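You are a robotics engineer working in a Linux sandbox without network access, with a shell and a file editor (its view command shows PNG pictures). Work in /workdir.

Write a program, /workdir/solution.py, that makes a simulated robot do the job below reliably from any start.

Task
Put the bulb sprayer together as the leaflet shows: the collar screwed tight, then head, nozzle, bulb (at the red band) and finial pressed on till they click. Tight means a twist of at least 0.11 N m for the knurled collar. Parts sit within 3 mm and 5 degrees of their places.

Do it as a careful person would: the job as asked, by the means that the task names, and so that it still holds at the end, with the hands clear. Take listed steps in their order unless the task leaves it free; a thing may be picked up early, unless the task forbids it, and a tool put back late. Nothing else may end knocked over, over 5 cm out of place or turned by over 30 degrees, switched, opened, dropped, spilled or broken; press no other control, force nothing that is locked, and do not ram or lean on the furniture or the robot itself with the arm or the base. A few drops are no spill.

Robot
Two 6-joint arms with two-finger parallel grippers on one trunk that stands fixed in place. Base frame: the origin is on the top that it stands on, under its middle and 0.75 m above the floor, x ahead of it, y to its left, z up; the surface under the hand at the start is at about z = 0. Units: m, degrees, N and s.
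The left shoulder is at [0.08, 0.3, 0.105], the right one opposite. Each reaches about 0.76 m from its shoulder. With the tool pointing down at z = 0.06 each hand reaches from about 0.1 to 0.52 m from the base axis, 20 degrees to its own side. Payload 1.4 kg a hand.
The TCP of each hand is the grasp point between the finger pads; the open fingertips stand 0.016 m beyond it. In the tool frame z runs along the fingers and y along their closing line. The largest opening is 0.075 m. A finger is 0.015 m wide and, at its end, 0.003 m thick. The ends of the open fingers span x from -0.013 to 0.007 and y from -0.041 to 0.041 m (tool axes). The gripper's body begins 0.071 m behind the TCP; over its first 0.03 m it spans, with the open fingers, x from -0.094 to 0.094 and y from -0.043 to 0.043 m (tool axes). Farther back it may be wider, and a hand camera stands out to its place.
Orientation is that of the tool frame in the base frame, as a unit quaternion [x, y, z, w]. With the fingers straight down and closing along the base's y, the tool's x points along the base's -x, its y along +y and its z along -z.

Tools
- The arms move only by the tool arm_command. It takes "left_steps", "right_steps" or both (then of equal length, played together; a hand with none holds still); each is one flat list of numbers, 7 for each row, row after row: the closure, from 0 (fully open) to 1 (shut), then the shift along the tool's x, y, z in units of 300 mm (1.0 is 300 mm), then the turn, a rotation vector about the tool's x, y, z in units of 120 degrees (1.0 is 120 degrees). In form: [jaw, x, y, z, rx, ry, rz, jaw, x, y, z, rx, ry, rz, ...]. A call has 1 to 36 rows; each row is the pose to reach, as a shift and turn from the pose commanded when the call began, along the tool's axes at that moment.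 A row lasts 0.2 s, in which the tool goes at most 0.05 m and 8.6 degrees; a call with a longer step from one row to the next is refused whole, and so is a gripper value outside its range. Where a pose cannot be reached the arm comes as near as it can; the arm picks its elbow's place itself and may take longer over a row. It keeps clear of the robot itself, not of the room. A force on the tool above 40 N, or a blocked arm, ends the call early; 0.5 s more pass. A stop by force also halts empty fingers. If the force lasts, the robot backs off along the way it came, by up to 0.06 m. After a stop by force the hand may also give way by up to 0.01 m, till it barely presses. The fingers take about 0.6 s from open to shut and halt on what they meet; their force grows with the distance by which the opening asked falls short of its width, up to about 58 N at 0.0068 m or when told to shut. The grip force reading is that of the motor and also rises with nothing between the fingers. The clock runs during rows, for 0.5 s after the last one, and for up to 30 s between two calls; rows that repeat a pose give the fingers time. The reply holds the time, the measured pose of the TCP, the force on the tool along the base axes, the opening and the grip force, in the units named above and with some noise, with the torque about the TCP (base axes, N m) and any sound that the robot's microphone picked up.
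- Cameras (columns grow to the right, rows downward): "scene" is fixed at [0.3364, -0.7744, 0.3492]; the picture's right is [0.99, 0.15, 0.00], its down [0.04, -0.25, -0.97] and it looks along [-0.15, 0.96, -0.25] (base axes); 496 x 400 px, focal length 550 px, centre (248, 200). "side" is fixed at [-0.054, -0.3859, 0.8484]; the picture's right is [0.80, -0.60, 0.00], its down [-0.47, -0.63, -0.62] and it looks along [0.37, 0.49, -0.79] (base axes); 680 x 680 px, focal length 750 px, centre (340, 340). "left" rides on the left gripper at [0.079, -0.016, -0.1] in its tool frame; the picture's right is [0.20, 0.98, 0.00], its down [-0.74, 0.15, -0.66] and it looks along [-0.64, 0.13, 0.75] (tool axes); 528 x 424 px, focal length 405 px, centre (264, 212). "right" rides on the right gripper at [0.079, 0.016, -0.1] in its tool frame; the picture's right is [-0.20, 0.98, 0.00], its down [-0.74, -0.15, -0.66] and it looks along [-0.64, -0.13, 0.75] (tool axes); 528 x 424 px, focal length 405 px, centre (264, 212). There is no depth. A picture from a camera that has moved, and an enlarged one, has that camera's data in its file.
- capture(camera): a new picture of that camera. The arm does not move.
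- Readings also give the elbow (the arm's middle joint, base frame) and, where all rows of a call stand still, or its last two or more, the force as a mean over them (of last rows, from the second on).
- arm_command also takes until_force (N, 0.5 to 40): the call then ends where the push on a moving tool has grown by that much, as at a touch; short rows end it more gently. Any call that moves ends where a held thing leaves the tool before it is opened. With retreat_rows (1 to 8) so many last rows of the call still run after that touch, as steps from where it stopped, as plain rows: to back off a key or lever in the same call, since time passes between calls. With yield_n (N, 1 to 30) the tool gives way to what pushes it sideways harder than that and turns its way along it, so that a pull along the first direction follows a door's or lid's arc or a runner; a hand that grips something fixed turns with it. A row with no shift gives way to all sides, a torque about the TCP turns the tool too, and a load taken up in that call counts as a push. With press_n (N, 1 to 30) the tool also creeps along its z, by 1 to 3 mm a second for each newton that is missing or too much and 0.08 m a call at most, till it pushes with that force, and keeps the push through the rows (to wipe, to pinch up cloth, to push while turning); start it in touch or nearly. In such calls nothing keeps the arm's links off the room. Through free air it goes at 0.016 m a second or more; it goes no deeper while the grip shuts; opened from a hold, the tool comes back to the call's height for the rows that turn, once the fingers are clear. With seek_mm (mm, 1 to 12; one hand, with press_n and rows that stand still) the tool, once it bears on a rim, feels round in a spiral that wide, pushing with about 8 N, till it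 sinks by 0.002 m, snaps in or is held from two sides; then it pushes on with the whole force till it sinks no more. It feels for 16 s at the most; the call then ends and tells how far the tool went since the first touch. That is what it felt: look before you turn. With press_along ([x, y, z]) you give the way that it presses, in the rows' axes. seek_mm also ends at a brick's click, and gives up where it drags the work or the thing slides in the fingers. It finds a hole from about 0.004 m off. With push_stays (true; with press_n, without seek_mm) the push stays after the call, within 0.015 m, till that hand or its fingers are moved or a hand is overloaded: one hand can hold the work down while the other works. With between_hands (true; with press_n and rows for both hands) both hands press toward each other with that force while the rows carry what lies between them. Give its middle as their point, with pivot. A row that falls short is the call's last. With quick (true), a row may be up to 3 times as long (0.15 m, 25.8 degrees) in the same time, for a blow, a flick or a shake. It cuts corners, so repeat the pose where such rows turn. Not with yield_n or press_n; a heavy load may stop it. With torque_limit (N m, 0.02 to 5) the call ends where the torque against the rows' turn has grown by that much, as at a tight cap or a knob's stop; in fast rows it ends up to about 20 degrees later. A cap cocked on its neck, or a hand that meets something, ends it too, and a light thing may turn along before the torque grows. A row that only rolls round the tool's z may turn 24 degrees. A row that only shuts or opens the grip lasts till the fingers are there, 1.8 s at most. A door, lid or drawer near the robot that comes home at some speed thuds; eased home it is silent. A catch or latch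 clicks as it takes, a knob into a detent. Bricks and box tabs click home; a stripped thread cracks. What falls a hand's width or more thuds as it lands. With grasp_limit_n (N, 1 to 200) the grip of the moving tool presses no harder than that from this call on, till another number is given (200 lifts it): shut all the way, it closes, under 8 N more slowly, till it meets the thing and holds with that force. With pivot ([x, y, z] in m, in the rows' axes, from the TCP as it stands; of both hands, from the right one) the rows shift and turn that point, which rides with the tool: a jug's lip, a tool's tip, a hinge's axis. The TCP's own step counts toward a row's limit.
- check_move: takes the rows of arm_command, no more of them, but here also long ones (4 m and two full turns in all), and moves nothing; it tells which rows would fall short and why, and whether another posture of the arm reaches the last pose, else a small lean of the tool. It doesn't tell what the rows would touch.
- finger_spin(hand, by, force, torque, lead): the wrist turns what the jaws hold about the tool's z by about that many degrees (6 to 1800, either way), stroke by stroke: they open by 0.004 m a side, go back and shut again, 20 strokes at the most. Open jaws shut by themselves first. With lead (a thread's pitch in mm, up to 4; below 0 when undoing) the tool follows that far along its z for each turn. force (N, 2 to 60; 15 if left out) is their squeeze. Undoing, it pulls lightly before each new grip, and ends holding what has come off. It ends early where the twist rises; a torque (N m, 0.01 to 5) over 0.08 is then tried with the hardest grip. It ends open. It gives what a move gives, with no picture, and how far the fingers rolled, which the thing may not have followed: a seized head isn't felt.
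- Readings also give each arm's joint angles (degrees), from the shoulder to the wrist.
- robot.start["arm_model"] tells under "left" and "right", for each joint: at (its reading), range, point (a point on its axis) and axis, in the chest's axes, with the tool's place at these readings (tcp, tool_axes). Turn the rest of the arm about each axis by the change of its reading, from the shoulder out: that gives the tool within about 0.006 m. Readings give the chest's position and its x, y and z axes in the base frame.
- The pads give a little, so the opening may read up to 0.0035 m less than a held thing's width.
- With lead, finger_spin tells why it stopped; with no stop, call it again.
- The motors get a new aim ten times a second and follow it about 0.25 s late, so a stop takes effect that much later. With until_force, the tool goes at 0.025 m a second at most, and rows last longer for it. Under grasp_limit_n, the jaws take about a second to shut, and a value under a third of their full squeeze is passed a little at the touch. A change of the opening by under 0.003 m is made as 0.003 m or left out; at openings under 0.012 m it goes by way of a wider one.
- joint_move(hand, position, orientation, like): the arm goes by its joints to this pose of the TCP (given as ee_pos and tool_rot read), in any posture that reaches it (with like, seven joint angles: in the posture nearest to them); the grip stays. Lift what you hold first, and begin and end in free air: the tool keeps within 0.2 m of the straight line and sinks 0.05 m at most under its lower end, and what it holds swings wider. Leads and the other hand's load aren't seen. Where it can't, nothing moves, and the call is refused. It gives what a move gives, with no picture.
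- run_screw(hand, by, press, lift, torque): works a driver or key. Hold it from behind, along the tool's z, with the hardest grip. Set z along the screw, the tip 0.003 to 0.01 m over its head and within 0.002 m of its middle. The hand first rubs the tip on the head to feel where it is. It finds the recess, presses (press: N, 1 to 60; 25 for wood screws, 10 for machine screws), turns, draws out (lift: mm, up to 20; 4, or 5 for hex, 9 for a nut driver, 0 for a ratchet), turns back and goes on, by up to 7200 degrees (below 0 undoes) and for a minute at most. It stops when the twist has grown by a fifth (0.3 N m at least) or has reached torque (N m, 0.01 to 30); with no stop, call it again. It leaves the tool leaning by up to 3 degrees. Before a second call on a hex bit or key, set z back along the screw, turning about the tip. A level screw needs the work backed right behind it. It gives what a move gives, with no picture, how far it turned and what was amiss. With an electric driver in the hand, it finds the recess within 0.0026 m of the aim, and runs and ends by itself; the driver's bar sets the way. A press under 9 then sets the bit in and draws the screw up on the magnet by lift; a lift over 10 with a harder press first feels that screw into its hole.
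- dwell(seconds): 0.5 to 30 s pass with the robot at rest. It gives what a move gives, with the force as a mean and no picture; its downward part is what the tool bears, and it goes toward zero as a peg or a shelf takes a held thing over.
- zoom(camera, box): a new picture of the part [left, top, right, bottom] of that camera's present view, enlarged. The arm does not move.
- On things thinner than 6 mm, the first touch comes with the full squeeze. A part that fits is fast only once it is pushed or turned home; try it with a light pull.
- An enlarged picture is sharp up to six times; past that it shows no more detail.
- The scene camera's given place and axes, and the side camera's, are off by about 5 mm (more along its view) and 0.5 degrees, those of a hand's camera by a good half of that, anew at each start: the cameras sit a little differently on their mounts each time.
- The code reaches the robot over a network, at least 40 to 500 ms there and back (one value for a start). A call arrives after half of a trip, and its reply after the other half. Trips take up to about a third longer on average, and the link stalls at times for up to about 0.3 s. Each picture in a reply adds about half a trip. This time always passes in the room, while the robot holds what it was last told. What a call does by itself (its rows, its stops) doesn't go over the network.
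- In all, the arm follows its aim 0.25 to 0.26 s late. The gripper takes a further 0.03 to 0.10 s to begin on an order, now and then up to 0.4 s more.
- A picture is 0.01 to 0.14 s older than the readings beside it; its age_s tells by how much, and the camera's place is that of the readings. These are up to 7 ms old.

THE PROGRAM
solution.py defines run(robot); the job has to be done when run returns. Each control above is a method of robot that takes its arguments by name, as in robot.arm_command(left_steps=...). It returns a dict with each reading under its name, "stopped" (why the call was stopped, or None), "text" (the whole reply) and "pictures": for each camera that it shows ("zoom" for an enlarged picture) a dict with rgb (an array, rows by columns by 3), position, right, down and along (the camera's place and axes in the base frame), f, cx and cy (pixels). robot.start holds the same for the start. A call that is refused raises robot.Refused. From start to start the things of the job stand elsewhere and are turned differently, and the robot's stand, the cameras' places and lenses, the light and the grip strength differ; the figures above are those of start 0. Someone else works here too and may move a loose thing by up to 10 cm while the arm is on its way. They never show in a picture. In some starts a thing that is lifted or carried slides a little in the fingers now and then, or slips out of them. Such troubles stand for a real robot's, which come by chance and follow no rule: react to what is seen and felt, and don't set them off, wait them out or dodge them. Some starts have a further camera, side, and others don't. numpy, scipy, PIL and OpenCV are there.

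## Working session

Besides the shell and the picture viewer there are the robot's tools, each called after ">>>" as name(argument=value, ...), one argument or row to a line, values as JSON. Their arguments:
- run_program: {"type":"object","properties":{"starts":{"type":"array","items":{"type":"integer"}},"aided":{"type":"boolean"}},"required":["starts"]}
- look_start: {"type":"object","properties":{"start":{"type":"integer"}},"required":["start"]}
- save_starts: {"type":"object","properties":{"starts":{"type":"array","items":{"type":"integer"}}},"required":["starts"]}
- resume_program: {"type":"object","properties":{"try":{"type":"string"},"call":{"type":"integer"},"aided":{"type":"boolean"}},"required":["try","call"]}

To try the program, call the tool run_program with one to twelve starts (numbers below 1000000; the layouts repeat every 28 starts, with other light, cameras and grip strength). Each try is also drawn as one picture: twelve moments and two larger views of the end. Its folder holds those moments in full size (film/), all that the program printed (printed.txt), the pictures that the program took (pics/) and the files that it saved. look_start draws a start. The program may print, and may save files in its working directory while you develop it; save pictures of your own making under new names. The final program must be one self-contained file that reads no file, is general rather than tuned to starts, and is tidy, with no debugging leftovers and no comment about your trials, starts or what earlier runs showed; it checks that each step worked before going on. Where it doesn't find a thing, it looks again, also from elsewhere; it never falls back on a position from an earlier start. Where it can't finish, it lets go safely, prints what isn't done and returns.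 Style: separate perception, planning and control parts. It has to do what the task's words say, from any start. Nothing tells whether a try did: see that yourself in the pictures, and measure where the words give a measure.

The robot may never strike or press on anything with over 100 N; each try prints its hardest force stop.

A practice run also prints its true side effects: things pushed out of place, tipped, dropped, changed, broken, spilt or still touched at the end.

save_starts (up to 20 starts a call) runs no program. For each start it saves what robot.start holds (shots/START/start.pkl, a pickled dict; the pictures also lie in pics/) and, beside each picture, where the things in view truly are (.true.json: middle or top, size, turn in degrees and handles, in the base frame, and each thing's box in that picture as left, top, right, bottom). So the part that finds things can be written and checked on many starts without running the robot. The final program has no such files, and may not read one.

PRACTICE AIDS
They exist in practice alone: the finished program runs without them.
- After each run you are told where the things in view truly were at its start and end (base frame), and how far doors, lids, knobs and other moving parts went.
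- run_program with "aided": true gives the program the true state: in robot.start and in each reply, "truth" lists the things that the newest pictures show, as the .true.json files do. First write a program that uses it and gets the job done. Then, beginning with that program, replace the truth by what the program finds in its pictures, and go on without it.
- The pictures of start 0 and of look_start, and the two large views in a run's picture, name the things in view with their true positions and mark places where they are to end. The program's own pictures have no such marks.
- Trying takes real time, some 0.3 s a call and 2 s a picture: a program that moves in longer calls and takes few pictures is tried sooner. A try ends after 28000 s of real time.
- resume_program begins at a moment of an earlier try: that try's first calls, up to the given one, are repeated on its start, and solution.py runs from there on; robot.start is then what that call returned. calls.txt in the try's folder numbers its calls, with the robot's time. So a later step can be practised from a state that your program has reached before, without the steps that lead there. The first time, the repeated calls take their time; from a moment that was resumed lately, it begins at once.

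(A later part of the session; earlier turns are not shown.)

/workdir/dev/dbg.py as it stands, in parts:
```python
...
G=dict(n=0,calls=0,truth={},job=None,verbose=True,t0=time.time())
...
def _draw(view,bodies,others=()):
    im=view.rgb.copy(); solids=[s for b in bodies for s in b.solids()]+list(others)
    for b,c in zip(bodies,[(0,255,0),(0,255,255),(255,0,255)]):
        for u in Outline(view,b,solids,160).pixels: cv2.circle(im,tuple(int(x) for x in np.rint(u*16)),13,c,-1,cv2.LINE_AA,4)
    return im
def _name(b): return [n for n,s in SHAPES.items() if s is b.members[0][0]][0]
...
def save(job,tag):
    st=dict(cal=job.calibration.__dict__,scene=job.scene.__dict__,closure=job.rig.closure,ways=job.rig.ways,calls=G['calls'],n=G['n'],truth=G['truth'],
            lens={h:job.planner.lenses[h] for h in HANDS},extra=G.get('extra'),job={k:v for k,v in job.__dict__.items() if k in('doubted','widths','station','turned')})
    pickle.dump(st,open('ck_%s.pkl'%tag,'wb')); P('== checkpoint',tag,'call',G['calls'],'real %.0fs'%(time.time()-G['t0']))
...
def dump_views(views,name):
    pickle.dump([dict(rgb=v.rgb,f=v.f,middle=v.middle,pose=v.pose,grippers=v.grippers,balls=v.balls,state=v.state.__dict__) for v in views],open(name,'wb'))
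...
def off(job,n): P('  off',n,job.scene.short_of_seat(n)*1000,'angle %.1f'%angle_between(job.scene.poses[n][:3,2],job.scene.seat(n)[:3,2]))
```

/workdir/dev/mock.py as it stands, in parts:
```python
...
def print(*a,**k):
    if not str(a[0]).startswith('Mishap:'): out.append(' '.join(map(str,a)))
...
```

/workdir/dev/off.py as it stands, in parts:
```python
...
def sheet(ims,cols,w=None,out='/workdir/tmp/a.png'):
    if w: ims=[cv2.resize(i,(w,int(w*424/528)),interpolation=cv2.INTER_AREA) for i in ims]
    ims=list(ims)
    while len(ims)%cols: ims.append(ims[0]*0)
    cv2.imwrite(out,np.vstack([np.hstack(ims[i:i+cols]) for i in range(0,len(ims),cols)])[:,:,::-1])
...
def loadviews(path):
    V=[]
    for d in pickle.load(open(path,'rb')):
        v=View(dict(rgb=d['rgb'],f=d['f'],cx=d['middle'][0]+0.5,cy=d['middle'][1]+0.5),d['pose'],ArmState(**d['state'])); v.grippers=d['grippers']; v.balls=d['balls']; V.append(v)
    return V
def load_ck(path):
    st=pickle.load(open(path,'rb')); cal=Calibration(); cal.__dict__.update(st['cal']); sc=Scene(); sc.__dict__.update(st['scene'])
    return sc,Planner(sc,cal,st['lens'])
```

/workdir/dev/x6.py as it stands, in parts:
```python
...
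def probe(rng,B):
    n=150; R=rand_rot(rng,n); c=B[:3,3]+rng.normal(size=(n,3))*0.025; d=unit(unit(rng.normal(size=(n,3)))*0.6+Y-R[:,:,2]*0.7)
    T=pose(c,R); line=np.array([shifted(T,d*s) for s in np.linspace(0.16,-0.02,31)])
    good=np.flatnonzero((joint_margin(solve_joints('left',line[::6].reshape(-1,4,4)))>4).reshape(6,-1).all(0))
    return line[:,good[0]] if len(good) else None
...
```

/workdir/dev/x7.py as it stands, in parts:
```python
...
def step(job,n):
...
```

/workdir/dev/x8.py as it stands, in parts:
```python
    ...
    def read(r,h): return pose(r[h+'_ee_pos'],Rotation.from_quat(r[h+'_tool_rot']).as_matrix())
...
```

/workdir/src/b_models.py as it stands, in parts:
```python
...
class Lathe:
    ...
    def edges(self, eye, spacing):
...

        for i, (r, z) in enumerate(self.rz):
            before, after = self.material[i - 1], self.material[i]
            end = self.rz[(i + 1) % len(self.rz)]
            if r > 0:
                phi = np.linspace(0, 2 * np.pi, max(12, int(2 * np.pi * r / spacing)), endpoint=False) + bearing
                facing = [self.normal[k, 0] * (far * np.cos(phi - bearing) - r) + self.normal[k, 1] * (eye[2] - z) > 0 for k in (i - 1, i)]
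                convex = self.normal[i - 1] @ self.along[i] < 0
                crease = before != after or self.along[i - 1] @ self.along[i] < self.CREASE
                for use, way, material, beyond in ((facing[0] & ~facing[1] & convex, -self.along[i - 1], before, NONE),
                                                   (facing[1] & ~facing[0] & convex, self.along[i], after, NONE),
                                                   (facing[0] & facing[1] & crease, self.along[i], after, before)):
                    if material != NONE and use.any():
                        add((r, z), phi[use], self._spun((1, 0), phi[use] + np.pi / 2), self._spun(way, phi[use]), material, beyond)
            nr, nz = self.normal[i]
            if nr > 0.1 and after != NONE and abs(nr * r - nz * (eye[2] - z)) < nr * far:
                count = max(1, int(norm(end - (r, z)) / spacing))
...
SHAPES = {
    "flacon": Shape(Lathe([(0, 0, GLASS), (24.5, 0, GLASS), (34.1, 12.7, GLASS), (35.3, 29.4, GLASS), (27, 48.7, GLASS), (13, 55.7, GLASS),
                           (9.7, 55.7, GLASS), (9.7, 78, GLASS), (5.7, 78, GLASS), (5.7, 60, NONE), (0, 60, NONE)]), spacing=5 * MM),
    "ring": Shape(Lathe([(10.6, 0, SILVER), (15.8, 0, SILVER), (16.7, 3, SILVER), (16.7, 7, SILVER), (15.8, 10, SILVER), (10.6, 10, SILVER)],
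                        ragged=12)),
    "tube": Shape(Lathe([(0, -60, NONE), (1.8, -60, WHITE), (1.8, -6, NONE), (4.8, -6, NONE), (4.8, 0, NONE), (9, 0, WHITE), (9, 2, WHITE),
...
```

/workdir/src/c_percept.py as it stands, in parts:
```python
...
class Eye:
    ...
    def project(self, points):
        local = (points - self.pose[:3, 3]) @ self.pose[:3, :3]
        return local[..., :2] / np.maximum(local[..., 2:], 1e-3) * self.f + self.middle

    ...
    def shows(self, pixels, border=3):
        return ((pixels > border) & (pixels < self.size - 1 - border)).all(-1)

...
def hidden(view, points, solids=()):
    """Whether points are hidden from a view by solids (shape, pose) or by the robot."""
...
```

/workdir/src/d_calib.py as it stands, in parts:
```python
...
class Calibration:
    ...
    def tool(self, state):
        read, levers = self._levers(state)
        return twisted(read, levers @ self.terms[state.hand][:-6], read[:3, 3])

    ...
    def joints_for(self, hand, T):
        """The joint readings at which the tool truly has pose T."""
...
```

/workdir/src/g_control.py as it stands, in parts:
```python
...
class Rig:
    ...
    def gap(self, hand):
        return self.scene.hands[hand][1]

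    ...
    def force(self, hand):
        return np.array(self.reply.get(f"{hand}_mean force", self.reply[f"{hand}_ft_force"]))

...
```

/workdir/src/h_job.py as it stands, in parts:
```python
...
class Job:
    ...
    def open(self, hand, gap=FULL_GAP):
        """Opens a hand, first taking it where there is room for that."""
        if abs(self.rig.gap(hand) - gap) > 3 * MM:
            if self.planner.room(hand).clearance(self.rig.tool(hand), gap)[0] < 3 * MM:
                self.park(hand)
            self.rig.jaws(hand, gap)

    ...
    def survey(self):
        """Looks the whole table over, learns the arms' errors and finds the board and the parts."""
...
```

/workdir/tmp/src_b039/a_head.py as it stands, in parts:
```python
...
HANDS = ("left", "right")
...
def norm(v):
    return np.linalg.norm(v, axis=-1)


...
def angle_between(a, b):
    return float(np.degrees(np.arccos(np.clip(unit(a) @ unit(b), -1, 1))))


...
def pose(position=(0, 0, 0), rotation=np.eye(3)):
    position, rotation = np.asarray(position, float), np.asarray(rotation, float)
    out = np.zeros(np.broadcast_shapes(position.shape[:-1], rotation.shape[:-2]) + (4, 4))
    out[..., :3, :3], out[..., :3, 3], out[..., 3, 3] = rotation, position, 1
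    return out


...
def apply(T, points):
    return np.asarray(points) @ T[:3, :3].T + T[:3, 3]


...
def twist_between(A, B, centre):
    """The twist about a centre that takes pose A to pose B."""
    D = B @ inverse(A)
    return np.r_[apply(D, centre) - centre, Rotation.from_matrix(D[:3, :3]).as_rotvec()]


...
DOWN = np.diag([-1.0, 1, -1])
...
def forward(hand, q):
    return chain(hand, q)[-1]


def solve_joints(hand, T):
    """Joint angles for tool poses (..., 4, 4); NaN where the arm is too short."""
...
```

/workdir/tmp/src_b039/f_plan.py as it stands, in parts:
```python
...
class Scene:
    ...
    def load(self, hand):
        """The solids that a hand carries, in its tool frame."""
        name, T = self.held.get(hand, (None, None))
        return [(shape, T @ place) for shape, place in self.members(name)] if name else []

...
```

```bash
cd /workdir; sed -i '/^    CREASE = 0.6$/d; s/< self.CREASE$/< 0.6/' src/b_models.py; cat > dev/x9.py <<'E'
import traceback
def P(*a,**k):
    with open('log.txt','a') as f: print(*a,file=f,**k)
def wrap(cls,name):
    def deco(f):
        old=getattr(cls,name); setattr(cls,name,lambda *a,**k: f(old,*a,**k))
    return deco
@wrap(Rig,'push')
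def _(old,r,h,way,point,most,brace=None):
    s=r.send; T0=r.tool(h); tr=[]
    def send(j,**k):
        o=s(j,**k); d=(r.tool(h)-T0)[:3,3]*1000; tr.append('%.0fN %.1f/%.1f'%(-r.force(h)@way,d@way,norm(np.cross(d,way)))); return o
    r.send=send
    try: return old(r,h,way,point,most,brace)
    finally: del r.send; P('    push to',most,':',', '.join(tr))
@wrap(Rig,'screw')
def _(old,r,h,*a):
    q=r.states[h].q[5]; o=old(r,h,*a); P('  turned %.0f'%abs(r.states[h].q[5]-q),o); return o
@wrap(Finder,'_fit')
def _(old,s,n,m,T,v,o):
    r,T=old(s,n,m,T,v,o); P('    cand %s %d,%d t%d r%.2f v%d'%(n,*(apply(T,SHAPES[n].centre)[:2]*1000),angle_between(T[:3,2],Z),r,len(v))); return r,T
@wrap(Finder,'find')
def _(old,s,n,*a):
    G['verbose']=False
    try: r,T=old(s,n,*a)
    finally: G['verbose']=True
    P('  locate',n,'%.2f'%r,None if T is None else T[:3,3]*1000,len(s.views))
    if len(s.views)!=16: dump_views(s.views[-10:],'views_%s_%d.pkl'%(n,G['calls']))
    elif n=='flacon': dump_views(s.views,'survey.pkl')
    return r,T
@wrap(Job,'measure')
def _(old,job,h,n): old(job,h,n); off(job,n)
@wrap(Job,'take')
def _(old,job,n,p):
    P('take',n,p.hand,'lean %.0f'%np.degrees(np.arctan2(np.hypot(*p.grasp[:2,2])*np.sign(p.grasp[2,0]),-p.grasp[2,2])),'LAY' if p.lay is not None else '','#%d'%G['calls']); old(job,n,p)
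def logged(step):
    def f(job,*a,**k):
        try: return step(job,*a,**k)
        except Exception as e:
            P('MISHAP #%d'%G['calls'],repr(e),'|',' < '.join('%s:%d'%(f.name,f.lineno) for f in traceback.extract_tb(e.__traceback__)[::-1][:6])); save(job,'mishap%d'%G['calls']); raise
    return f
Job.regroup=logged(Job.regroup)
@wrap(Job,'persist')
def _(old,job,step,*a):
    old(job,logged(step),*a); save(job,step.__name__+''.join(a[1:])); P('   cpu %.0f'%time.process_time())
_run=run
_pair=fit_pair
def fit_pair(views,bodies,others,hinge,as_taken):
    names={id(s):n for n,s in SHAPES.items()}; pack=lambda L:[(names[id(s)],T) for s,T in L]
    pickle.dump(dict(views=[dict(rgb=v.rgb,f=v.f,middle=v.middle,pose=v.pose,grippers=v.grippers,balls=v.balls,state=v.state.__dict__) for v in views],
        bodies=[dict(b.__dict__,members=pack(b.members)) for b in bodies],others=pack(others),hinge=hinge,as_taken=as_taken),open('pair%03d.pkl'%G['calls'],'wb'))
    G['verbose']=False; n=G['n']; vb=views[1].pose
    try: out=_pair(views,bodies,others,hinge,as_taken)
    finally: G['verbose']=True
    P('  pair%03d x%d'%(G['calls'],G['n']-n),*['%s d%s a%.1f s%.2f c%.2f;'%(_name(b),twist_between(p.pose,b.pose,b.centre)[:3]*1000,np.degrees(norm(twist_between(p.pose,b.pose,b.centre)[3:])),b.support,b.colour) for b,p in zip(out,bodies)],end='')
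    cv2.imwrite('pair%03d.jpg'%G['calls'],np.hstack([_draw(v,out,others) for v in views])[:,:,::-1]); return out
@wrap(Rig,'jaws')
def _(old,r,h,gap,**k):
    old(r,h,gap,**k)
    if gap==0: P('  shut',h,'%.1f'%(r.gap(h)*1000),'#%d'%G['calls'])
E
sed -i "s/'doubted','widths',/'doubted','widths','taken',/" dev/dbg.py; cat dev/mock.py; dev/mk.sh dev/probe2.py
```

```text
# dry run of the job's control flow with a perfect robot and blind perception:  mock.py LAYOUT|RUN_FOLDER [seed]
import os,sys
os.environ['OPENBLAS_NUM_THREADS']='1'
os.chdir('/workdir')
exec(open('tmp/p1.py').read().split("if __name__")[0])
arg=sys.argv[1]; seed=int(sys.argv[2]) if len(sys.argv)>2 else 0
_truth=truth
def truth(s):
    T={}
    for f in glob.glob(f'shots/{s}/pics/*.true.json'):
        for t in json.load(open(f))['things']:
            if t['centre'][2]>-0.05: T[t['name'].split()[-1]]=t
    return T
class Robot:
    class Refused(Exception): pass
    def __init__(s):
        s.T={h:Planner.parking(h) for h in HANDS}; s.gap=dict.fromkeys(HANDS,FULL_GAP); s.width={h:0 for h in HANDS}; s.n=0; s.rows=0; s.start=dict(s.reply(),pictures=LENS)
    def reply(s):
        r=dict(text='',stopped=None,time_s=0)
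        for h in HANDS:
            r[h+'_joint angles']=np.insert(solve_joints(h,s.T[h]),2,0); r[h+'_ee_pos']=s.T[h][:3,3]; r[h+'_tool_rot']=Rotation.from_matrix(s.T[h][:3,:3]).as_quat(); r[h+'_finger_gap']=s.gap[h]; r[h+'_ft_force']=np.zeros(3)
        return r
    def check_move(s,**k): return dict(text="every row is in reach")
    def arm_command(s,**k):
        s.n+=1
        for h in HANDS:
            if h+'_steps' in k:
                R=np.reshape(k[h+'_steps'],(-1,7)); assert 1<=len(R)<=36; s.rows+=len(R); last=np.eye(4)
                for r in R:
                    D=pose(r[1:4]*0.3,Rotation.from_rotvec(np.radians(r[4:]*120)).as_matrix()); d=inverse(last)@D; last=D
                    v=np.degrees(Rotation.from_matrix(d[:3,:3]).as_rotvec())
                    if norm(d[:3,3])>0.05 or norm(v)>8.6: print('   STEP TOO LONG',norm(d[:3,3]),v); raise s.Refused('long')
                s.T[h]=s.T[h]@D; s.gap[h]=max((1-r[0])*FULL_GAP,s.width[h] if r[0]==1 else 0)
        return s.reply()
rb=Robot(); job=Job(rb); out=[]
if arg.isdigit(): sc,_=world(int(arg),seed); W=sc.poses; B=sc.board
else:
    st=pickle.load(open(arg,'rb')); W=st['poses']; B=st['board']
def survey(j):
    j.scene.board=B; j.scene.poses.update(W); j.rig.update()
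STEPS[0]=('find',survey)
Job.recheck=lambda j,n,h: j.around(n,0.008)
def measure(j,h,n): j.scene.mating(h,n)
Job.measure=measure
PICK=[]; _take=Job.take
def take(j,n,p):
    PICK.append((n,p.__dict__)); rb.width[p.hand]=p.width; out.append(n[:3]+':'+desc(p,j.scene,n).replace('lean ','').replace(' tilt ','/')); _take(j,n,p)
Job.take=take
_gc=Job.grip_collar
def gc(j,h,t): rb.width[h]=COLLAR_WIDTH; out.append('gc%s%d'%(h[0],len(t))); return _gc(j,h,t)
Job.grip_collar=gc
def push(r,*a): r.clicks+=1
Rig.push=push
def screw(r,h,tools,*a): r.follow(h,tools); return job.turned>600
Rig.screw=screw
def locate(j,n,views=()): out.append('LOCATE '+n); j.doubted.discard(n)
Job.locate=locate
import traceback
def note(j,w,*a):
    if w=='mishap' and os.environ.get('DUMP'):
        pickle.dump(dict(cal=j.calibration.__dict__,scene=j.scene.__dict__,lens=LENS,pick=PICK[-1] if PICK else None),open('tmp/mock%s.pkl'%arg,'wb')); _p(arg,*out,a[0],flush=True); os._exit(0)
    if w=='mishap': out.append('\n   MISHAP %s | %s\n'%(a[0],' < '.join('%s:%d'%(f.name,f.lineno) for f in traceback.extract_tb(a[0].__traceback__)[::-1][:4])))
Job.note=note
_J=Job; Job=lambda r: job
t0=time.time(); _p=print
def print(*a,**k):
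    if not str(a[0]).startswith('Mishap:'): out.append(' '.join(map(str,a)))
try: run(rb)
except Exception: out.append(traceback.format_exc())
_p(arg,*out,'| calls %d rows %d %.0fs'%(rb.n,rb.rows,time.time()-t0),flush=True)
2315 solution.py
```

>>> run_program(
  starts=[3],
)

```text
start 3: the program ran to its end; ended at 79 s after 221 calls; force stops 0; side effects: none; picture: runs/040_start3/film.png
truly, at the start (base frame, m): cut glass flacon middle [0.248, 0.08, 0.048], turned 142.0 degrees; fluted neck ring middle [0.19, -0.05, 0.014], turned 25.0 degrees; dip tube middle [0.308, 0.27, 0.052], turned -90.0 degrees; knurled collar middle [0.319, 0.196, 0.017], turned 66.0 degrees; spray head middle [0.125, -0.118, 0.008], turned -79.0 degrees; spray nozzle middle [0.218, -0.161, 0.023], turned 166.0 degrees; netted bulb middle [0.328, -0.134, 0.029], turned 92.0 degrees; enamel finial middle [0.119, 0.285, 0.008], turned -169.0 degrees; sprayer leaflet middle [0.509, 0.087, 0.133], turned -92.0 degrees; sprayer kit board middle [0.263, 0.05, 0.036], turned -90.0 degrees
truly, at the end (base frame, m): cut glass flacon middle [0.248, 0.08, 0.048], turned 142.0 degrees; fluted neck ring middle [0.19, -0.05, 0.014], turned 25.0 degrees; dip tube middle [0.308, 0.27, 0.052], turned -90.0 degrees; knurled collar middle [0.319, 0.196, 0.017], turned 66.0 degrees; spray head middle [0.125, -0.118, 0.008], turned -79.0 degrees; spray nozzle middle [0.218, -0.161, 0.023], turned 166.0 degrees; netted bulb middle [0.328, -0.134, 0.029], turned 92.0 degrees; enamel finial middle [0.119, 0.285, 0.008], turned -169.0 degrees; sprayer leaflet middle [0.509, 0.087, 0.133], turned -92.0 degrees; sprayer kit board middle [0.263, 0.05, 0.036], turned -90.0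 degrees
220 6 75.14364767074585
```

```bash
cd /workdir; cat > tmp/q10.py <<'E'
exec(open('/workdir/dev/off.py').read())
np.set_printoptions(precision=2)
o=pickle.load(open('runs/040_start3/probe.pkl','rb'))
for h in HANDS:
    L=[x for x in o if x[0]==h]; print(h,len(L),sum(x[3] for x in L),'clear range',min(x[2] for x in L)*1000,max(x[2] for x in L)*1000)
    for x in L:
        if x[3]: print('  OK',x[1]*[1000,1,1,1,1],'c %.1f'%(x[2]*1000),'level %.2f steep %.2f'%(x[4][2,1],-x[4][2,2]),solve_joints(h,x[4]))
    for x in sorted(L,key=lambda x:-x[2])[:12]: print('    ',x[3],x[1]*[1000,1,1,1,1],'c %.1f'%(x[2]*1000),'level %.2f steep %.2f'%(x[4][2,1],-x[4][2,2]),solve_joints(h,x[4]))
E
python3 tmp/q10.py; python3 - <<'E'
import json,glob
for f in glob.glob('/workdir/shots/3/pics/*.true.json'):
    for t in json.load(open(f))['things']:
        if 'finial' in t['name']: print(f,t)
E
ls runs/037_start59/ | head -30; cat tmp/p1.py | head -50
```

```text
left 110 6 clear range -11.732556642338174 12.406928422628472
  OK [127.8   49.13  21.71  24.28   0.  ] c 6.7 level 0.41 steep 0.85 [ -7.92   2.48 141.2   68.36  92.5   46.66]
  OK [129.55  27.41  11.86  15.32   0.  ] c 7.4 level 0.26 steep 0.94 [  6.06 -11.84 145.48  64.77  95.87  36.03]
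  OK [129.89  25.16  12.21  12.91   0.  ] c 8.9 level 0.22 steep 0.95 [  5.04 -13.04 145.92  64.2   94.72  32.3 ]
  OK [129.31  42.65  25.34  18.12   0.  ] c 12.4 level 0.31 steep 0.86 [ -9.55   2.49 141.21  67.1   90.11  37.23]
  OK [126.98  81.29   3.48  33.16   0.  ] c 10.1 level 0.55 steep 0.84 [ -8.24  -2.1  142.9   72.08  95.81  75.8 ]
  OK [127.89  76.37 -11.01  28.68 180.  ] c 5.6 level -0.48 steep 0.86 [ 40.53  -3.82 144.21  70.08  87.54 -66.58]
     True [129.31  42.65  25.34  18.12   0.  ] c 12.4 level 0.31 steep 0.86 [ -9.55   2.49 141.21  67.1   90.11  37.23]
     False [125.95  32.48  22.2    9.91   0.  ] c 11.7 level 0.17 steep 0.91 [ -7.18  -5.04 144.25  64.98  88.99  27.04]
     True [126.98  81.29   3.48  33.16   0.  ] c 10.1 level 0.55 steep 0.84 [ -8.24  -2.1  142.9   72.08  95.81  75.8 ]
     False [127.18  35.11  21.06   5.32   0.  ] c 9.6 level 0.09 steep 0.93 [-11.91  -8.42 145.73  64.11  86.45  23.52]
     True [129.89  25.16  12.21  12.91   0.  ] c 8.9 level 0.22 steep 0.95 [  5.04 -13.04 145.92  64.2   94.72  32.3 ]
     False [126.84  77.21   0.07  31.41   0.  ] c 7.8 level 0.52 steep 0.85 [ -2.62  -4.85 143.47  71.88  97.89  76.77]
     True [129.55  27.41  11.86  15.32   0.  ] c 7.4 level 0.26 steep 0.94 [  6.06 -11.84 145.48  64.77  95.87  36.03]
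     False [126.43  86.21   8.19  32.31   0.  ] c 7.4 level 0.53 steep 0.84 [-16.47  -2.22 143.89  71.45  92.84  72.96]
     False [129.66  80.67 -15.    28.58   0.  ] c 7.1 level 0.48 steep 0.85 [ 11.86  -8.71 144.05  73.81 103.78  92.28]
     False [124.79  69.86 -16.77  33.04   0.  ] c 6.9 level 0.55 steep 0.80 [ 20.46  -4.49 143.19  74.42 106.6   90.28]
     True [127.8   49.13  21.71  24.28   0.  ] c 6.7 level 0.41 steep 0.85 [ -7.92   2.48 141.2   68.36  92.5   46.66]
     False [128.94  57.69  22.92  20.91   0.  ] c 6.3 level 0.36 steep 0.86 [-16.16   0.32 142.78  67.52  89.31  45.62]
right 110 0 clear range -27.748847384103907 0.8656198753486735
     False [125.43 103.27 -54.03  14.79   0.  ] c 0.9 level 0.26 steep 0.57 [75.1  45.18 81.5   4.79 59.05 -6.37]
     False [124.65 105.47 -55.1   13.87   0.  ] c 0.4 level 0.24 steep 0.56 [74.92 45.21 81.94  3.96 57.66 -8.26]
     False [120.58 109.85 -53.3   15.29   0.  ] c -3.6 level 0.26 steep 0.58 [ 74.53  48.21  74.76  12.69  53.69 -12.39]
     False [116.06  92.65 -57.7   16.19   0.  ] c -3.8 level 0.28 steep 0.51 [ 77.89  40.69  93.85 -11.18  68.93   5.64]
     False [124.98 104.77 -54.57  10.66   0.  ] c -4.0 level 0.18 steep 0.57 [75.83 44.18 83.2   3.37 60.78 -9.8 ]
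     False [127.85  86.44 -58.8   12.8    0.  ] c -4.3 level 0.22 steep 0.51 [ 78.97  39.27  97.12 -15.16  76.99   7.11]
     False [117.14 106.11 -50.11  17.2    0.  ] c -5.9 level 0.30 steep 0.61 [75.33 48.87 72.07 16.53 56.25 -9.22]
     False [126.77 113.12 -44.49  16.89   0.  ] c -6.2 level 0.29 steep 0.68 [ 74.3   59.39  48.23  41.03  53.08 -21.17]
     False [129.26  79.34 -59.88  13.42   0.  ] c -6.8 level 0.23 steep 0.49 [ 80.68  38.43  99.94 -19.01  84.48  12.32]
     False [122.89  90.25 -59.18   9.67   0.  ] c -6.8 level 0.17 steep 0.51 [ 79.41  39.23  97.01 -14.83  75.75   2.68]
     False [123.2   78.21 -53.35  17.15   0.  ] c -8.9 level 0.29 steep 0.57 [80.16 39.62 93.08 -7.48 81.45 15.05]
     False [120.81 110.77 -46.64  14.97   0.  ] c -8.9 level 0.26 steep 0.66 [ 75.28  53.34  60.87  29.38  55.49 -17.35]
/workdir/shots/3/pics/000_side.true.json {'name': 'enamel finial', 'centre': [0.119, 0.285, 0.008], 'size': [0.017, 0.017, 0.026], 'yaw': -169.0, 'tilt': 99, 'foot_top_z': [-0.004, 0.02]}
/workdir/shots/3/pics/000_scene.true.json {'name': 'enamel finial', 'centre': [0.119, 0.285, 0.008], 'size': [0.017, 0.017, 0.026], 'yaw': -169.0, 'tilt': 99, 'foot_top_z': [-0.004, 0.02], 'box': [104, 225, 112, 235]}
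/workdir/shots/3/pics/000_right.true.json {'name': 'enamel finial', 'centre': [0.119, 0.285, 0.008], 'size': [0.017, 0.017, 0.026], 'yaw': -169.0, 'tilt': 99, 'foot_top_z': [-0.004, 0.02]}
/workdir/shots/3/pics/000_left.true.json {'name': 'enamel finial', 'centre': [0.119, 0.285, 0.008], 'size': [0.017, 0.017, 0.026], 'yaw': -169.0, 'tilt': 99, 'foot_top_z': [-0.004, 0.02]}
calls.txt
ck_fitbulb.pkl
ck_fitcollar.pkl
ck_fithead.pkl
ck_fitnozzle.pkl
ck_fitring.pkl
ck_fittube.pkl
ck_mishap332.pkl
ck_mishap345.pkl
ck_mishap358.pkl
ck_mishap371.pkl
ck_mishap384.pkl
ck_mishap397.pkl
ck_mishap54.pkl
ck_survey.pkl
ck_tightencollar.pkl
film
film.png
fit017_flacon.jpg
fit018_ring.jpg
fit023_ring.jpg
fit036_tube.jpg
fit048_collar.jpg
fit058_flacon.jpg
fit059_head.jpg
fit072_nozzle.jpg
fit073_flacon.jpg
fit089_bulb.jpg
fit090_flacon.jpg
log.txt
exec(open('dev/off.py').read())
def truth(s):
    T={}
    for f in glob.glob(f'shots/{s}/pics/*.true.json'):
        for t in json.load(open(f))['things']: T[t['name'].split()[-1]]=t
    return T
LENS=pickle.load(open('shots/9/start.pkl','rb'))['pictures']
def world(s,seed=0):
    T=truth(s); sc=Scene(); rng=np.random.default_rng(s+100*seed); b=T['board']; sc.board=pose([*b['centre'][:2],BOARD_TOP],turn(Z,b['yaw']+90))
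    B=sc.board
    sc.poses['tube']=B@pose(np.array([45,220,63])*MM); sc.poses['nozzle']=B@pose(np.array([-45,-228,14])*MM,axes(Y,Z)); sc.poses['bulb']=B@pose(np.array([65,-142.5,20])*MM,axes(-Y,Z))
    for n in ['flacon','ring','collar','head','finial']:
        if n not in T: continue
        R=turn(Z,rng.uniform(0,360))@turn(X,T[n]['tilt'] if n!='ring' else 0)
        P=pose(np.array(T[n]['centre'])-R@SHAPES[n].centre,R); g=Room(sc,'left').ground(apply(P,SHAPES[n].hull)).min()
        sc.poses[n]=shifted(P,-Z*g)
    for h in HANDS: sc.hands[h]=(Planner.parking(h),FULL_GAP)
    return sc,Planner(sc,Calibration(),LENS)
def desc(p,sc,n):
    if p is None: return None
    lean=np.degrees(np.arctan2(p.grasp[2,0],-p.grasp[2,2])); T=sc.poses[n]@p.grasp
    return '%s lean %d tilt %d%s'%(p.hand[0],round(lean),angle_between(T[:3,2],-Z),'' if p.lay is None else ' LAY')
if __name__=='__main__':
  print(Planner.parking('left'))
  for s in range(0,28):
    sc,pl=world(s); out=[]; t0=time.time()
    spot=pl.free_spots('flacon',np.array([0.24,0.02]),1,0.02)[0]; F=sc.poses['flacon']
    p=pl.move('flacon',[(0,pose(spot,turn(Z,a)@F[:3,:3])) for a in (0,-45,45)]); out.append(desc(p,sc,'flacon')); sc.poses['flacon']=pose(spot,turn(Z,180))
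    for n in SEATS:
        if n not in sc.poses: sc.fitted.append(n); continue
        for k in range(3):
            try: p=pl.fetch(n)
            except Failed as e: out.append(n+' FAIL'); break
            out.append(n[:2]+':'+desc(p,sc,n))
            if p.lay is None: break
            sc.poses[n]=p.lay
        del sc.poses[n]; sc.fitted.append(n)
    print(s,spot[:2].round(2),' | '.join(map(str,out)).replace('lean ','').replace(' tilt ','/'),'%.0fs'%(time.time()-t0),flush=True)
```

```bash
cd /workdir; grep -E "finial" runs/037_start59/log.txt | head -30 | cut -c1-200; ls runs/037_start59/*.pkl | grep -v pair; cat dev/off.py | sed -n 6,40p; python3 - <<'E'
exec(open('/workdir/dev/off.py').read())
V=loadviews('runs/037_start59/survey.pkl'); c=np.array([0.119,0.285,0.008]); ims=[]
for k,v in enumerate(V):
    u=v.project(c)
    if v.shows(u,10) and not hidden(v,c[None])[0]:
        im=v.rgb.copy(); cv2.circle(im,tuple(int(x) for x in u),3,(255,0,0),1); cv2.putText(im,str(k),(5,25),0,1,(255,255,0),2); ims.append(im)
print(len(ims)); sheet(ims,3,out='/workdir/tmp/v1.png')
E
```

```text
    cand finial 134,282 t96 r0.51 s0.56 c0.60 v2
    cand finial 134,282 t83 r0.50 s0.58 c0.53 v2
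  locate finial 0.51 [129.6 269.8  10.5] 16
    cand finial 134,282 t96 r0.51 s0.56 c0.60 v2
    cand finial 134,282 t83 r0.50 s0.58 c0.53 v2
  locate finial 0.51 [129.6 269.8  10.5] 16
MISHAP #332 no way to take the finial | choose:2032 < fetch:2037 < fit:2151 < persist:2247
MISHAP #345 no way to take the finial | choose:2032 < fetch:2037 < fit:2151 < persist:2247
MISHAP #358 no way to take the finial | choose:2032 < fetch:2037 < fit:2151 < persist:2247
MISHAP #371 no way to take the finial | choose:2032 < fetch:2037 < fit:2151 < persist:2247
MISHAP #384 no way to take the finial | choose:2032 < fetch:2037 < fit:2151 < persist:2247
MISHAP #397 no way to take the finial | choose:2032 < fetch:2037 < fit:2151 < persist:2247
runs/037_start59/ck_fitbulb.pkl
runs/037_start59/ck_fitcollar.pkl
runs/037_start59/ck_fithead.pkl
runs/037_start59/ck_fitnozzle.pkl
runs/037_start59/ck_fitring.pkl
runs/037_start59/ck_fittube.pkl
runs/037_start59/ck_mishap332.pkl
runs/037_start59/ck_mishap345.pkl
runs/037_start59/ck_mishap358.pkl
runs/037_start59/ck_mishap371.pkl
runs/037_start59/ck_mishap384.pkl
runs/037_start59/ck_mishap397.pkl
runs/037_start59/ck_mishap54.pkl
runs/037_start59/ck_survey.pkl
runs/037_start59/ck_tightencollar.pkl
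runs/037_start59/survey.pkl
runs/037_start59/views_ring_63.pkl
def oldviews(run):
    L=pickle.load(open(run+'/log.pkl','rb')); V=[]; last={}; way={}
    for e in L:
        h=e['cam']; p=e['pic']; G=pose(p['position'],axes(p['along'],np.asarray(p['right']))); v=View(p,G,None); v.given=G; v.hand=h; q=solve_joints(h,v.given@inverse(camera_mount(h)))
        w=way.get(h,np.zeros(6)); d=q-last.get(h,q); w=np.where(np.abs(d)>0.5,np.sign(d),w); way[h]=w; last[h]=q
        v.state=ArmState(h,q,w,e['st'][h+'_finger_gap']); v.tag=e['tag']; v.truth=e['st'].get('truth'); V.append(v)
    return V
def draw(view,bodies,others=(),k=1):
    im=cv2.resize(view.rgb,None,fx=k,fy=k,interpolation=cv2.INTER_CUBIC); solids=[s for b in bodies for s in b.solids()]+list(others)
    for b,c in zip(bodies,[(0,255,0),(0,255,255),(255,0,255),(255,255,0)]*5):
        o=Outline(view,b,solids,160)
        for u in (o.pixels+0.5)*k-0.5: cv2.circle(im,tuple(int(x) for x in np.rint(u*16)),14,c,-1,cv2.LINE_AA,4)
    return im
def sheet(ims,cols,w=None,out='/workdir/tmp/a.png'):
    if w: ims=[cv2.resize(i,(w,int(w*424/528)),interpolation=cv2.INTER_AREA) for i in ims]
    ims=list(ims)
    while len(ims)%cols: ims.append(ims[0]*0)
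    cv2.imwrite(out,np.vstack([np.hstack(ims[i:i+cols]) for i in range(0,len(ims),cols)])[:,:,::-1])
def label(im,t): cv2.putText(im,t,(3,20),0,0.6,(0,0,0),4); cv2.putText(im,t,(3,20),0,0.6,(255,255,0),1); return im
def loadviews(path):
    V=[]
    for d in pickle.load(open(path,'rb')):
        v=View(dict(rgb=d['rgb'],f=d['f'],cx=d['middle'][0]+0.5,cy=d['middle'][1]+0.5),d['pose'],ArmState(**d['state'])); v.grippers=d['grippers']; v.balls=d['balls']; V.append(v)
    return V
def load_ck(path):
    st=pickle.load(open(path,'rb')); cal=Calibration(); cal.__dict__.update(st['cal']); sc=Scene(); sc.__dict__.update(st['scene'])
    return sc,Planner(sc,cal,st['lens'])
2
```

View /workdir/tmp/v1.png

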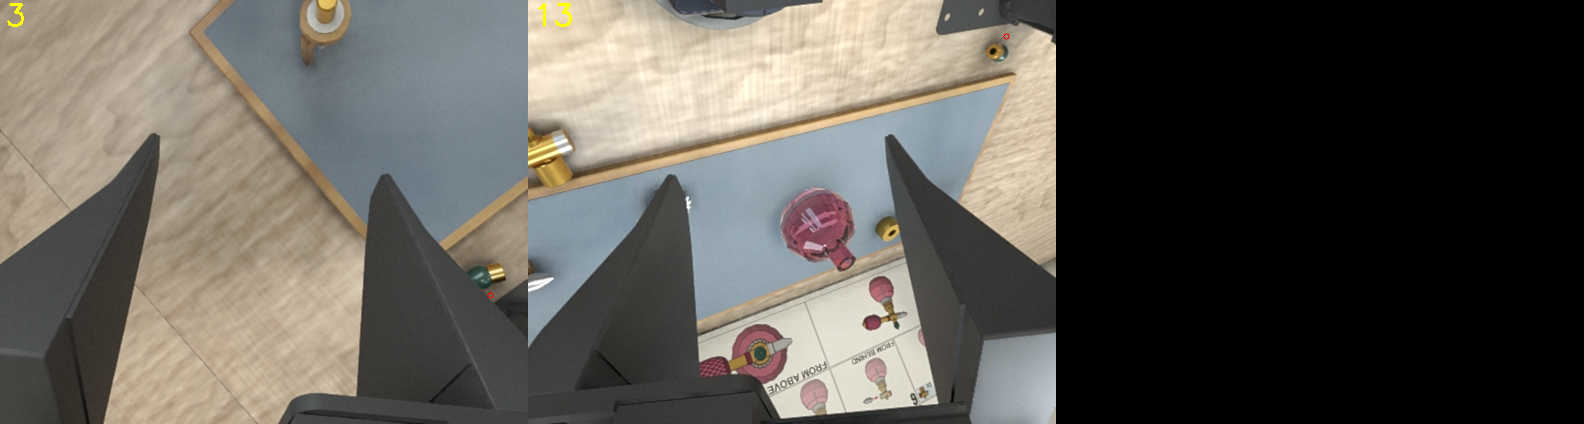

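```bash
cd /workdir; grep -H -E "^board" runs/037_*/log.txt runs/039_*/log.txt; grep "locate" runs/037_start59/log.txt | head; cat > tmp/q11.py <<'E'
exec(open('/workdir/dev/off.py').read())
np.set_printoptions(precision=1)
for r in ['037_start59','037_start58','037_start79','039_start104']:
    sc,pl=load_ck('runs/%s/ck_fitring.pkl'%r)
    for h in HANDS:
        t=pl.calibration.terms[h]; print(r,h,np.degrees(t[:6]),t[18:21]*1000)
    T=pose([0.134,0.282,0.008],DOWN)
    q=pl.calibration.joints_for('left',T); print('   read',forward('left',q)[:3,3]*1000,q)
E
python3 tmp/q11.py; grep -n "check" runs/037_start59/log.txt | tail -22 | cut -c1-280
```

```text
runs/037_start58/log.txt:board [259.8  -6.6  -1.6] 0.16954424606790386 16
runs/037_start59/log.txt:board [271.4  42.4  -1.5] 0.13822180402416787 16
runs/037_start62/log.txt:board [297.1  48.6   0.2] 0.24794138862076154 16
runs/037_start72/log.txt:board [316.1  49.8   0.1] 0.28106166280497935 16
runs/037_start73/log.txt:board [318.1  56.4   2. ] 0.2718688704403094 16
runs/037_start78/log.txt:board [262.4  -9.6  -2.1] 0.2141728018641467 16
runs/037_start79/log.txt:board [279.2  22.8   2.7] 0.3090531863826146 16
runs/037_start82/log.txt:board [275.3  -4.8  -0.3] 0.2714807605154223 16
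runs/039_start102/log.txt:board [257.6 -13.6   3. ] 0.177392182890734 16
runs/039_start104/log.txt:board [269.1  22.5   4. ] 0.1890342853493704 16
runs/039_start106/log.txt:board [262.1  -9.6  -2.1] 0.2606550928590223 16
runs/039_start110/log.txt:board [275.1  -5.   -0.2] 0.1995200204692333 16
runs/039_start111/log.txt:board [320.5  51.8   1. ] 0.28405822617499 16
runs/039_start91/log.txt:board [323.5 -14.9   0.8] 0.1243302856426383 16
runs/039_start96/log.txt:board [265.7  10.2   0.9] 0.16479714714246166 16
runs/039_start97/log.txt:board [258.3  -3.9  -1.2] 0.1619554726922143 16
  locate flacon 0.77 [257.2  72.    9. ] 16
  locate head 0.75 [ 147.6 -119.4   11.7] 16
  locate collar 0.79 [331.  186.9   9. ] 16
  locate finial 0.51 [129.6 269.8  10.5] 16
  locate finial 0.51 [129.6 269.8  10.5] 16
  locate ring 0.78 [195.6 -56.1   9. ] 16
  locate ring 0.00 None 0
  locate ring 0.81 [ 195.2 -111.3    9. ] 4
037_start59 left [ 0.7 -0.2 -1.2 -3.2 -1.9  3.2] [-0.8 -0.  -3.1]
037_start59 right [-1.1  0.1 -0.3  0.3  1.6 -0.9] [ 0.8  0.  -0.5]
   read [117.6 292.2  12. ] [  7.5 -31.2 154.1  61.7  91.3   5. ]
037_start58 left [ 1.3 -0.4 -0.5 -1.4 -0.9 -1.9] [-0.8 -0.5 -2. ]
037_start58 right [-1.3 -0.3  0.1  2.3  0.4 -2. ] [ 0.8  0.5 -2.5]
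   read [128.1 285.7  10.2] [  7.1 -31.1 153.9  59.4  90.7  10.2]
037_start79 left [-0.1  0.  -1.1 -2.8  1.5 -4.6] [-0.3 -1.9 -2. ]
037_start79 right [-0.5 -0.3 -0.8 -3.8 -2.6 -3.7] [ 0.3  1.9 -0.4]
   read [117.9 277.7  11. ] [  7.9 -31.1 154.4  61.1  88.4  12.5]
039_start104 left [-2.6  0.  -0.2  1.8  1.9 -0.4] [ 1.6  1.7 -1.7]
039_start104 right [ 2.9 -0.7 -0.2 -6.5 -1.1  2.3] [-1.6 -1.7  3.6]
   read [138.8 268.7   9.2] [ 12.1 -31.8 153.9  56.3  87.8   9.9]
269:   #378 check left hand would fall short: row 5, 6, 7 (row 5: the arm would meet the robot's body; short by 0.023 m and 6.0 degrees; no clear posture reaches the last pose from here; it does with the tool turned by [-7.0, 13.0, 5.0] degrees about the base axes)
270:   #379 check left hand would fall short: row 3, 4, 5, 6, 7 (row 3: the arm would meet the robot's body; short by 0.017 m and 6.0 degrees; no clear posture reaches the last pose from here; it does with the tool turned by [-6.0, 14.0, 2.0] degrees about the base axes)
271:   #380 check left hand would fall short: row 3, 4, 5, 6, 7 (row 3: the arm would meet the robot's body; short by 0.008 m and 3.0 degrees; no clear posture reaches the last pose from here; it does with the tool turned by [-5.0, 13.0, 5.0] degrees about the base axes)
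272:   #381 check left hand would fall short: row 5 (row 5: the arm would meet the robot's body; short by 0.008 m and 2.0 degrees; another posture of the arm reaches the last pose)
273:   #382 check left hand would fall short: row 5, 6, 7 (row 5: the arm would meet the robot's body; short by 0.031 m and 6.0 degrees; no clear posture reaches the last pose from here; it does with the tool turned by [7.0, 13.0, -1.0] degrees about the base axes)
274:   #383 check left hand would fall short: row 5, 6, 7 (row 5: the arm would meet the robot's body; short by 0.027 m and 7.0 degrees; no clear posture reaches the last pose from here; it does with the tool turned by [-3.0, 14.0, 5.0] degrees about the base axes)
275:   #384 check left hand would fall short: row 5, 6, 7 (row 5: the arm would meet the robot's body; short by 0.015 m and 4.0 degrees; another posture of the arm reaches the last pose)
277:== checkpoint mishap384 call 384 real 705s
278:   #385 check left hand would fall short: row 5, 6, 7 (row 5: the arm would meet the robot's body; short by 0.024 m and 6.0 degrees; no clear posture reaches the last pose from here; it does with the tool turned by [-11.0, 10.0, 1.0] degrees about the base axes)
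279:   #386 check left hand would fall short: row 5, 6, 7 (row 5: the arm would meet the robot's body; short by 0.02 m and 5.0 degrees; no clear posture reaches the last pose from here; it does with the tool turned by [-10.0, 10.0, 5.0] degrees about the base axes)
280:   #387 check left hand would fall short: row 3, 4, 5, 6, 7 (row 3: the arm would meet the robot's body; short by 0.019 m and 8.0 degrees; no clear posture reaches the last pose from here; it does with the tool turned by [-1.0, 14.0, 5.0] degrees about the base axes)
281:   #388 check left hand would fall short: row 5, 6, 7 (row 5: the arm would meet the robot's body; short by 0.023 m and 5.0 degrees; no clear posture reaches the last pose from here; it does with the tool turned by [-8.0, 13.0, 1.0] degrees about the base axes)
282:   #389 check left hand would fall short: row 5, 6 (row 5: the arm would meet the robot's body; short by 0.014 m and 4.0 degrees; another posture of the arm reaches the last pose)
283:   #390 check left hand would fall short: row 5, 6 (row 5: the arm would meet the robot's body; short by 0.015 m and 4.0 degrees; another posture of the arm reaches the last pose)
284:   #391 check left hand would fall short: row 5, 6, 7 (row 5: the arm would meet the robot's body; short by 0.023 m and 6.0 degrees; no clear posture reaches the last pose from here; it does with the tool turned by [-7.0, 13.0, 5.0] degrees about the base axes)
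285:   #392 check left hand would fall short: row 3, 4, 5, 6, 7 (row 3: the arm would meet the robot's body; short by 0.017 m and 6.0 degrees; no clear posture reaches the last pose from here; it does with the tool turned by [-6.0, 14.0, 2.0] degrees about the base axes)
286:   #393 check left hand would fall short: row 3, 4, 5, 6, 7 (row 3: the arm would meet the robot's body; short by 0.008 m and 3.0 degrees; no clear posture reaches the last pose from here; it does with the tool turned by [-5.0, 13.0, 5.0] degrees about the base axes)
287:   #394 check left hand would fall short: row 5 (row 5: the arm would meet the robot's body; short by 0.008 m and 2.0 degrees; another posture of the arm reaches the last pose)
288:   #395 check left hand would fall short: row 5, 6, 7 (row 5: the arm would meet the robot's body; short by 0.031 m and 6.0 degrees; no clear posture reaches the last pose from here; it does with the tool turned by [7.0, 13.0, -1.0] degrees about the base axes)
289:   #396 check left hand would fall short: row 5, 6, 7 (row 5: the arm would meet the robot's body; short by 0.027 m and 7.0 degrees; no clear posture reaches the last pose from here; it does with the tool turned by [-3.0, 14.0, 5.0] degrees about the base axes)
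290:   #397 check left hand would fall short: row 5, 6, 7 (row 5: the arm would meet the robot's body; short by 0.015 m and 4.0 degrees; another posture of the arm reaches the last pose)
292:== checkpoint mishap397 call 397 real 724s
```

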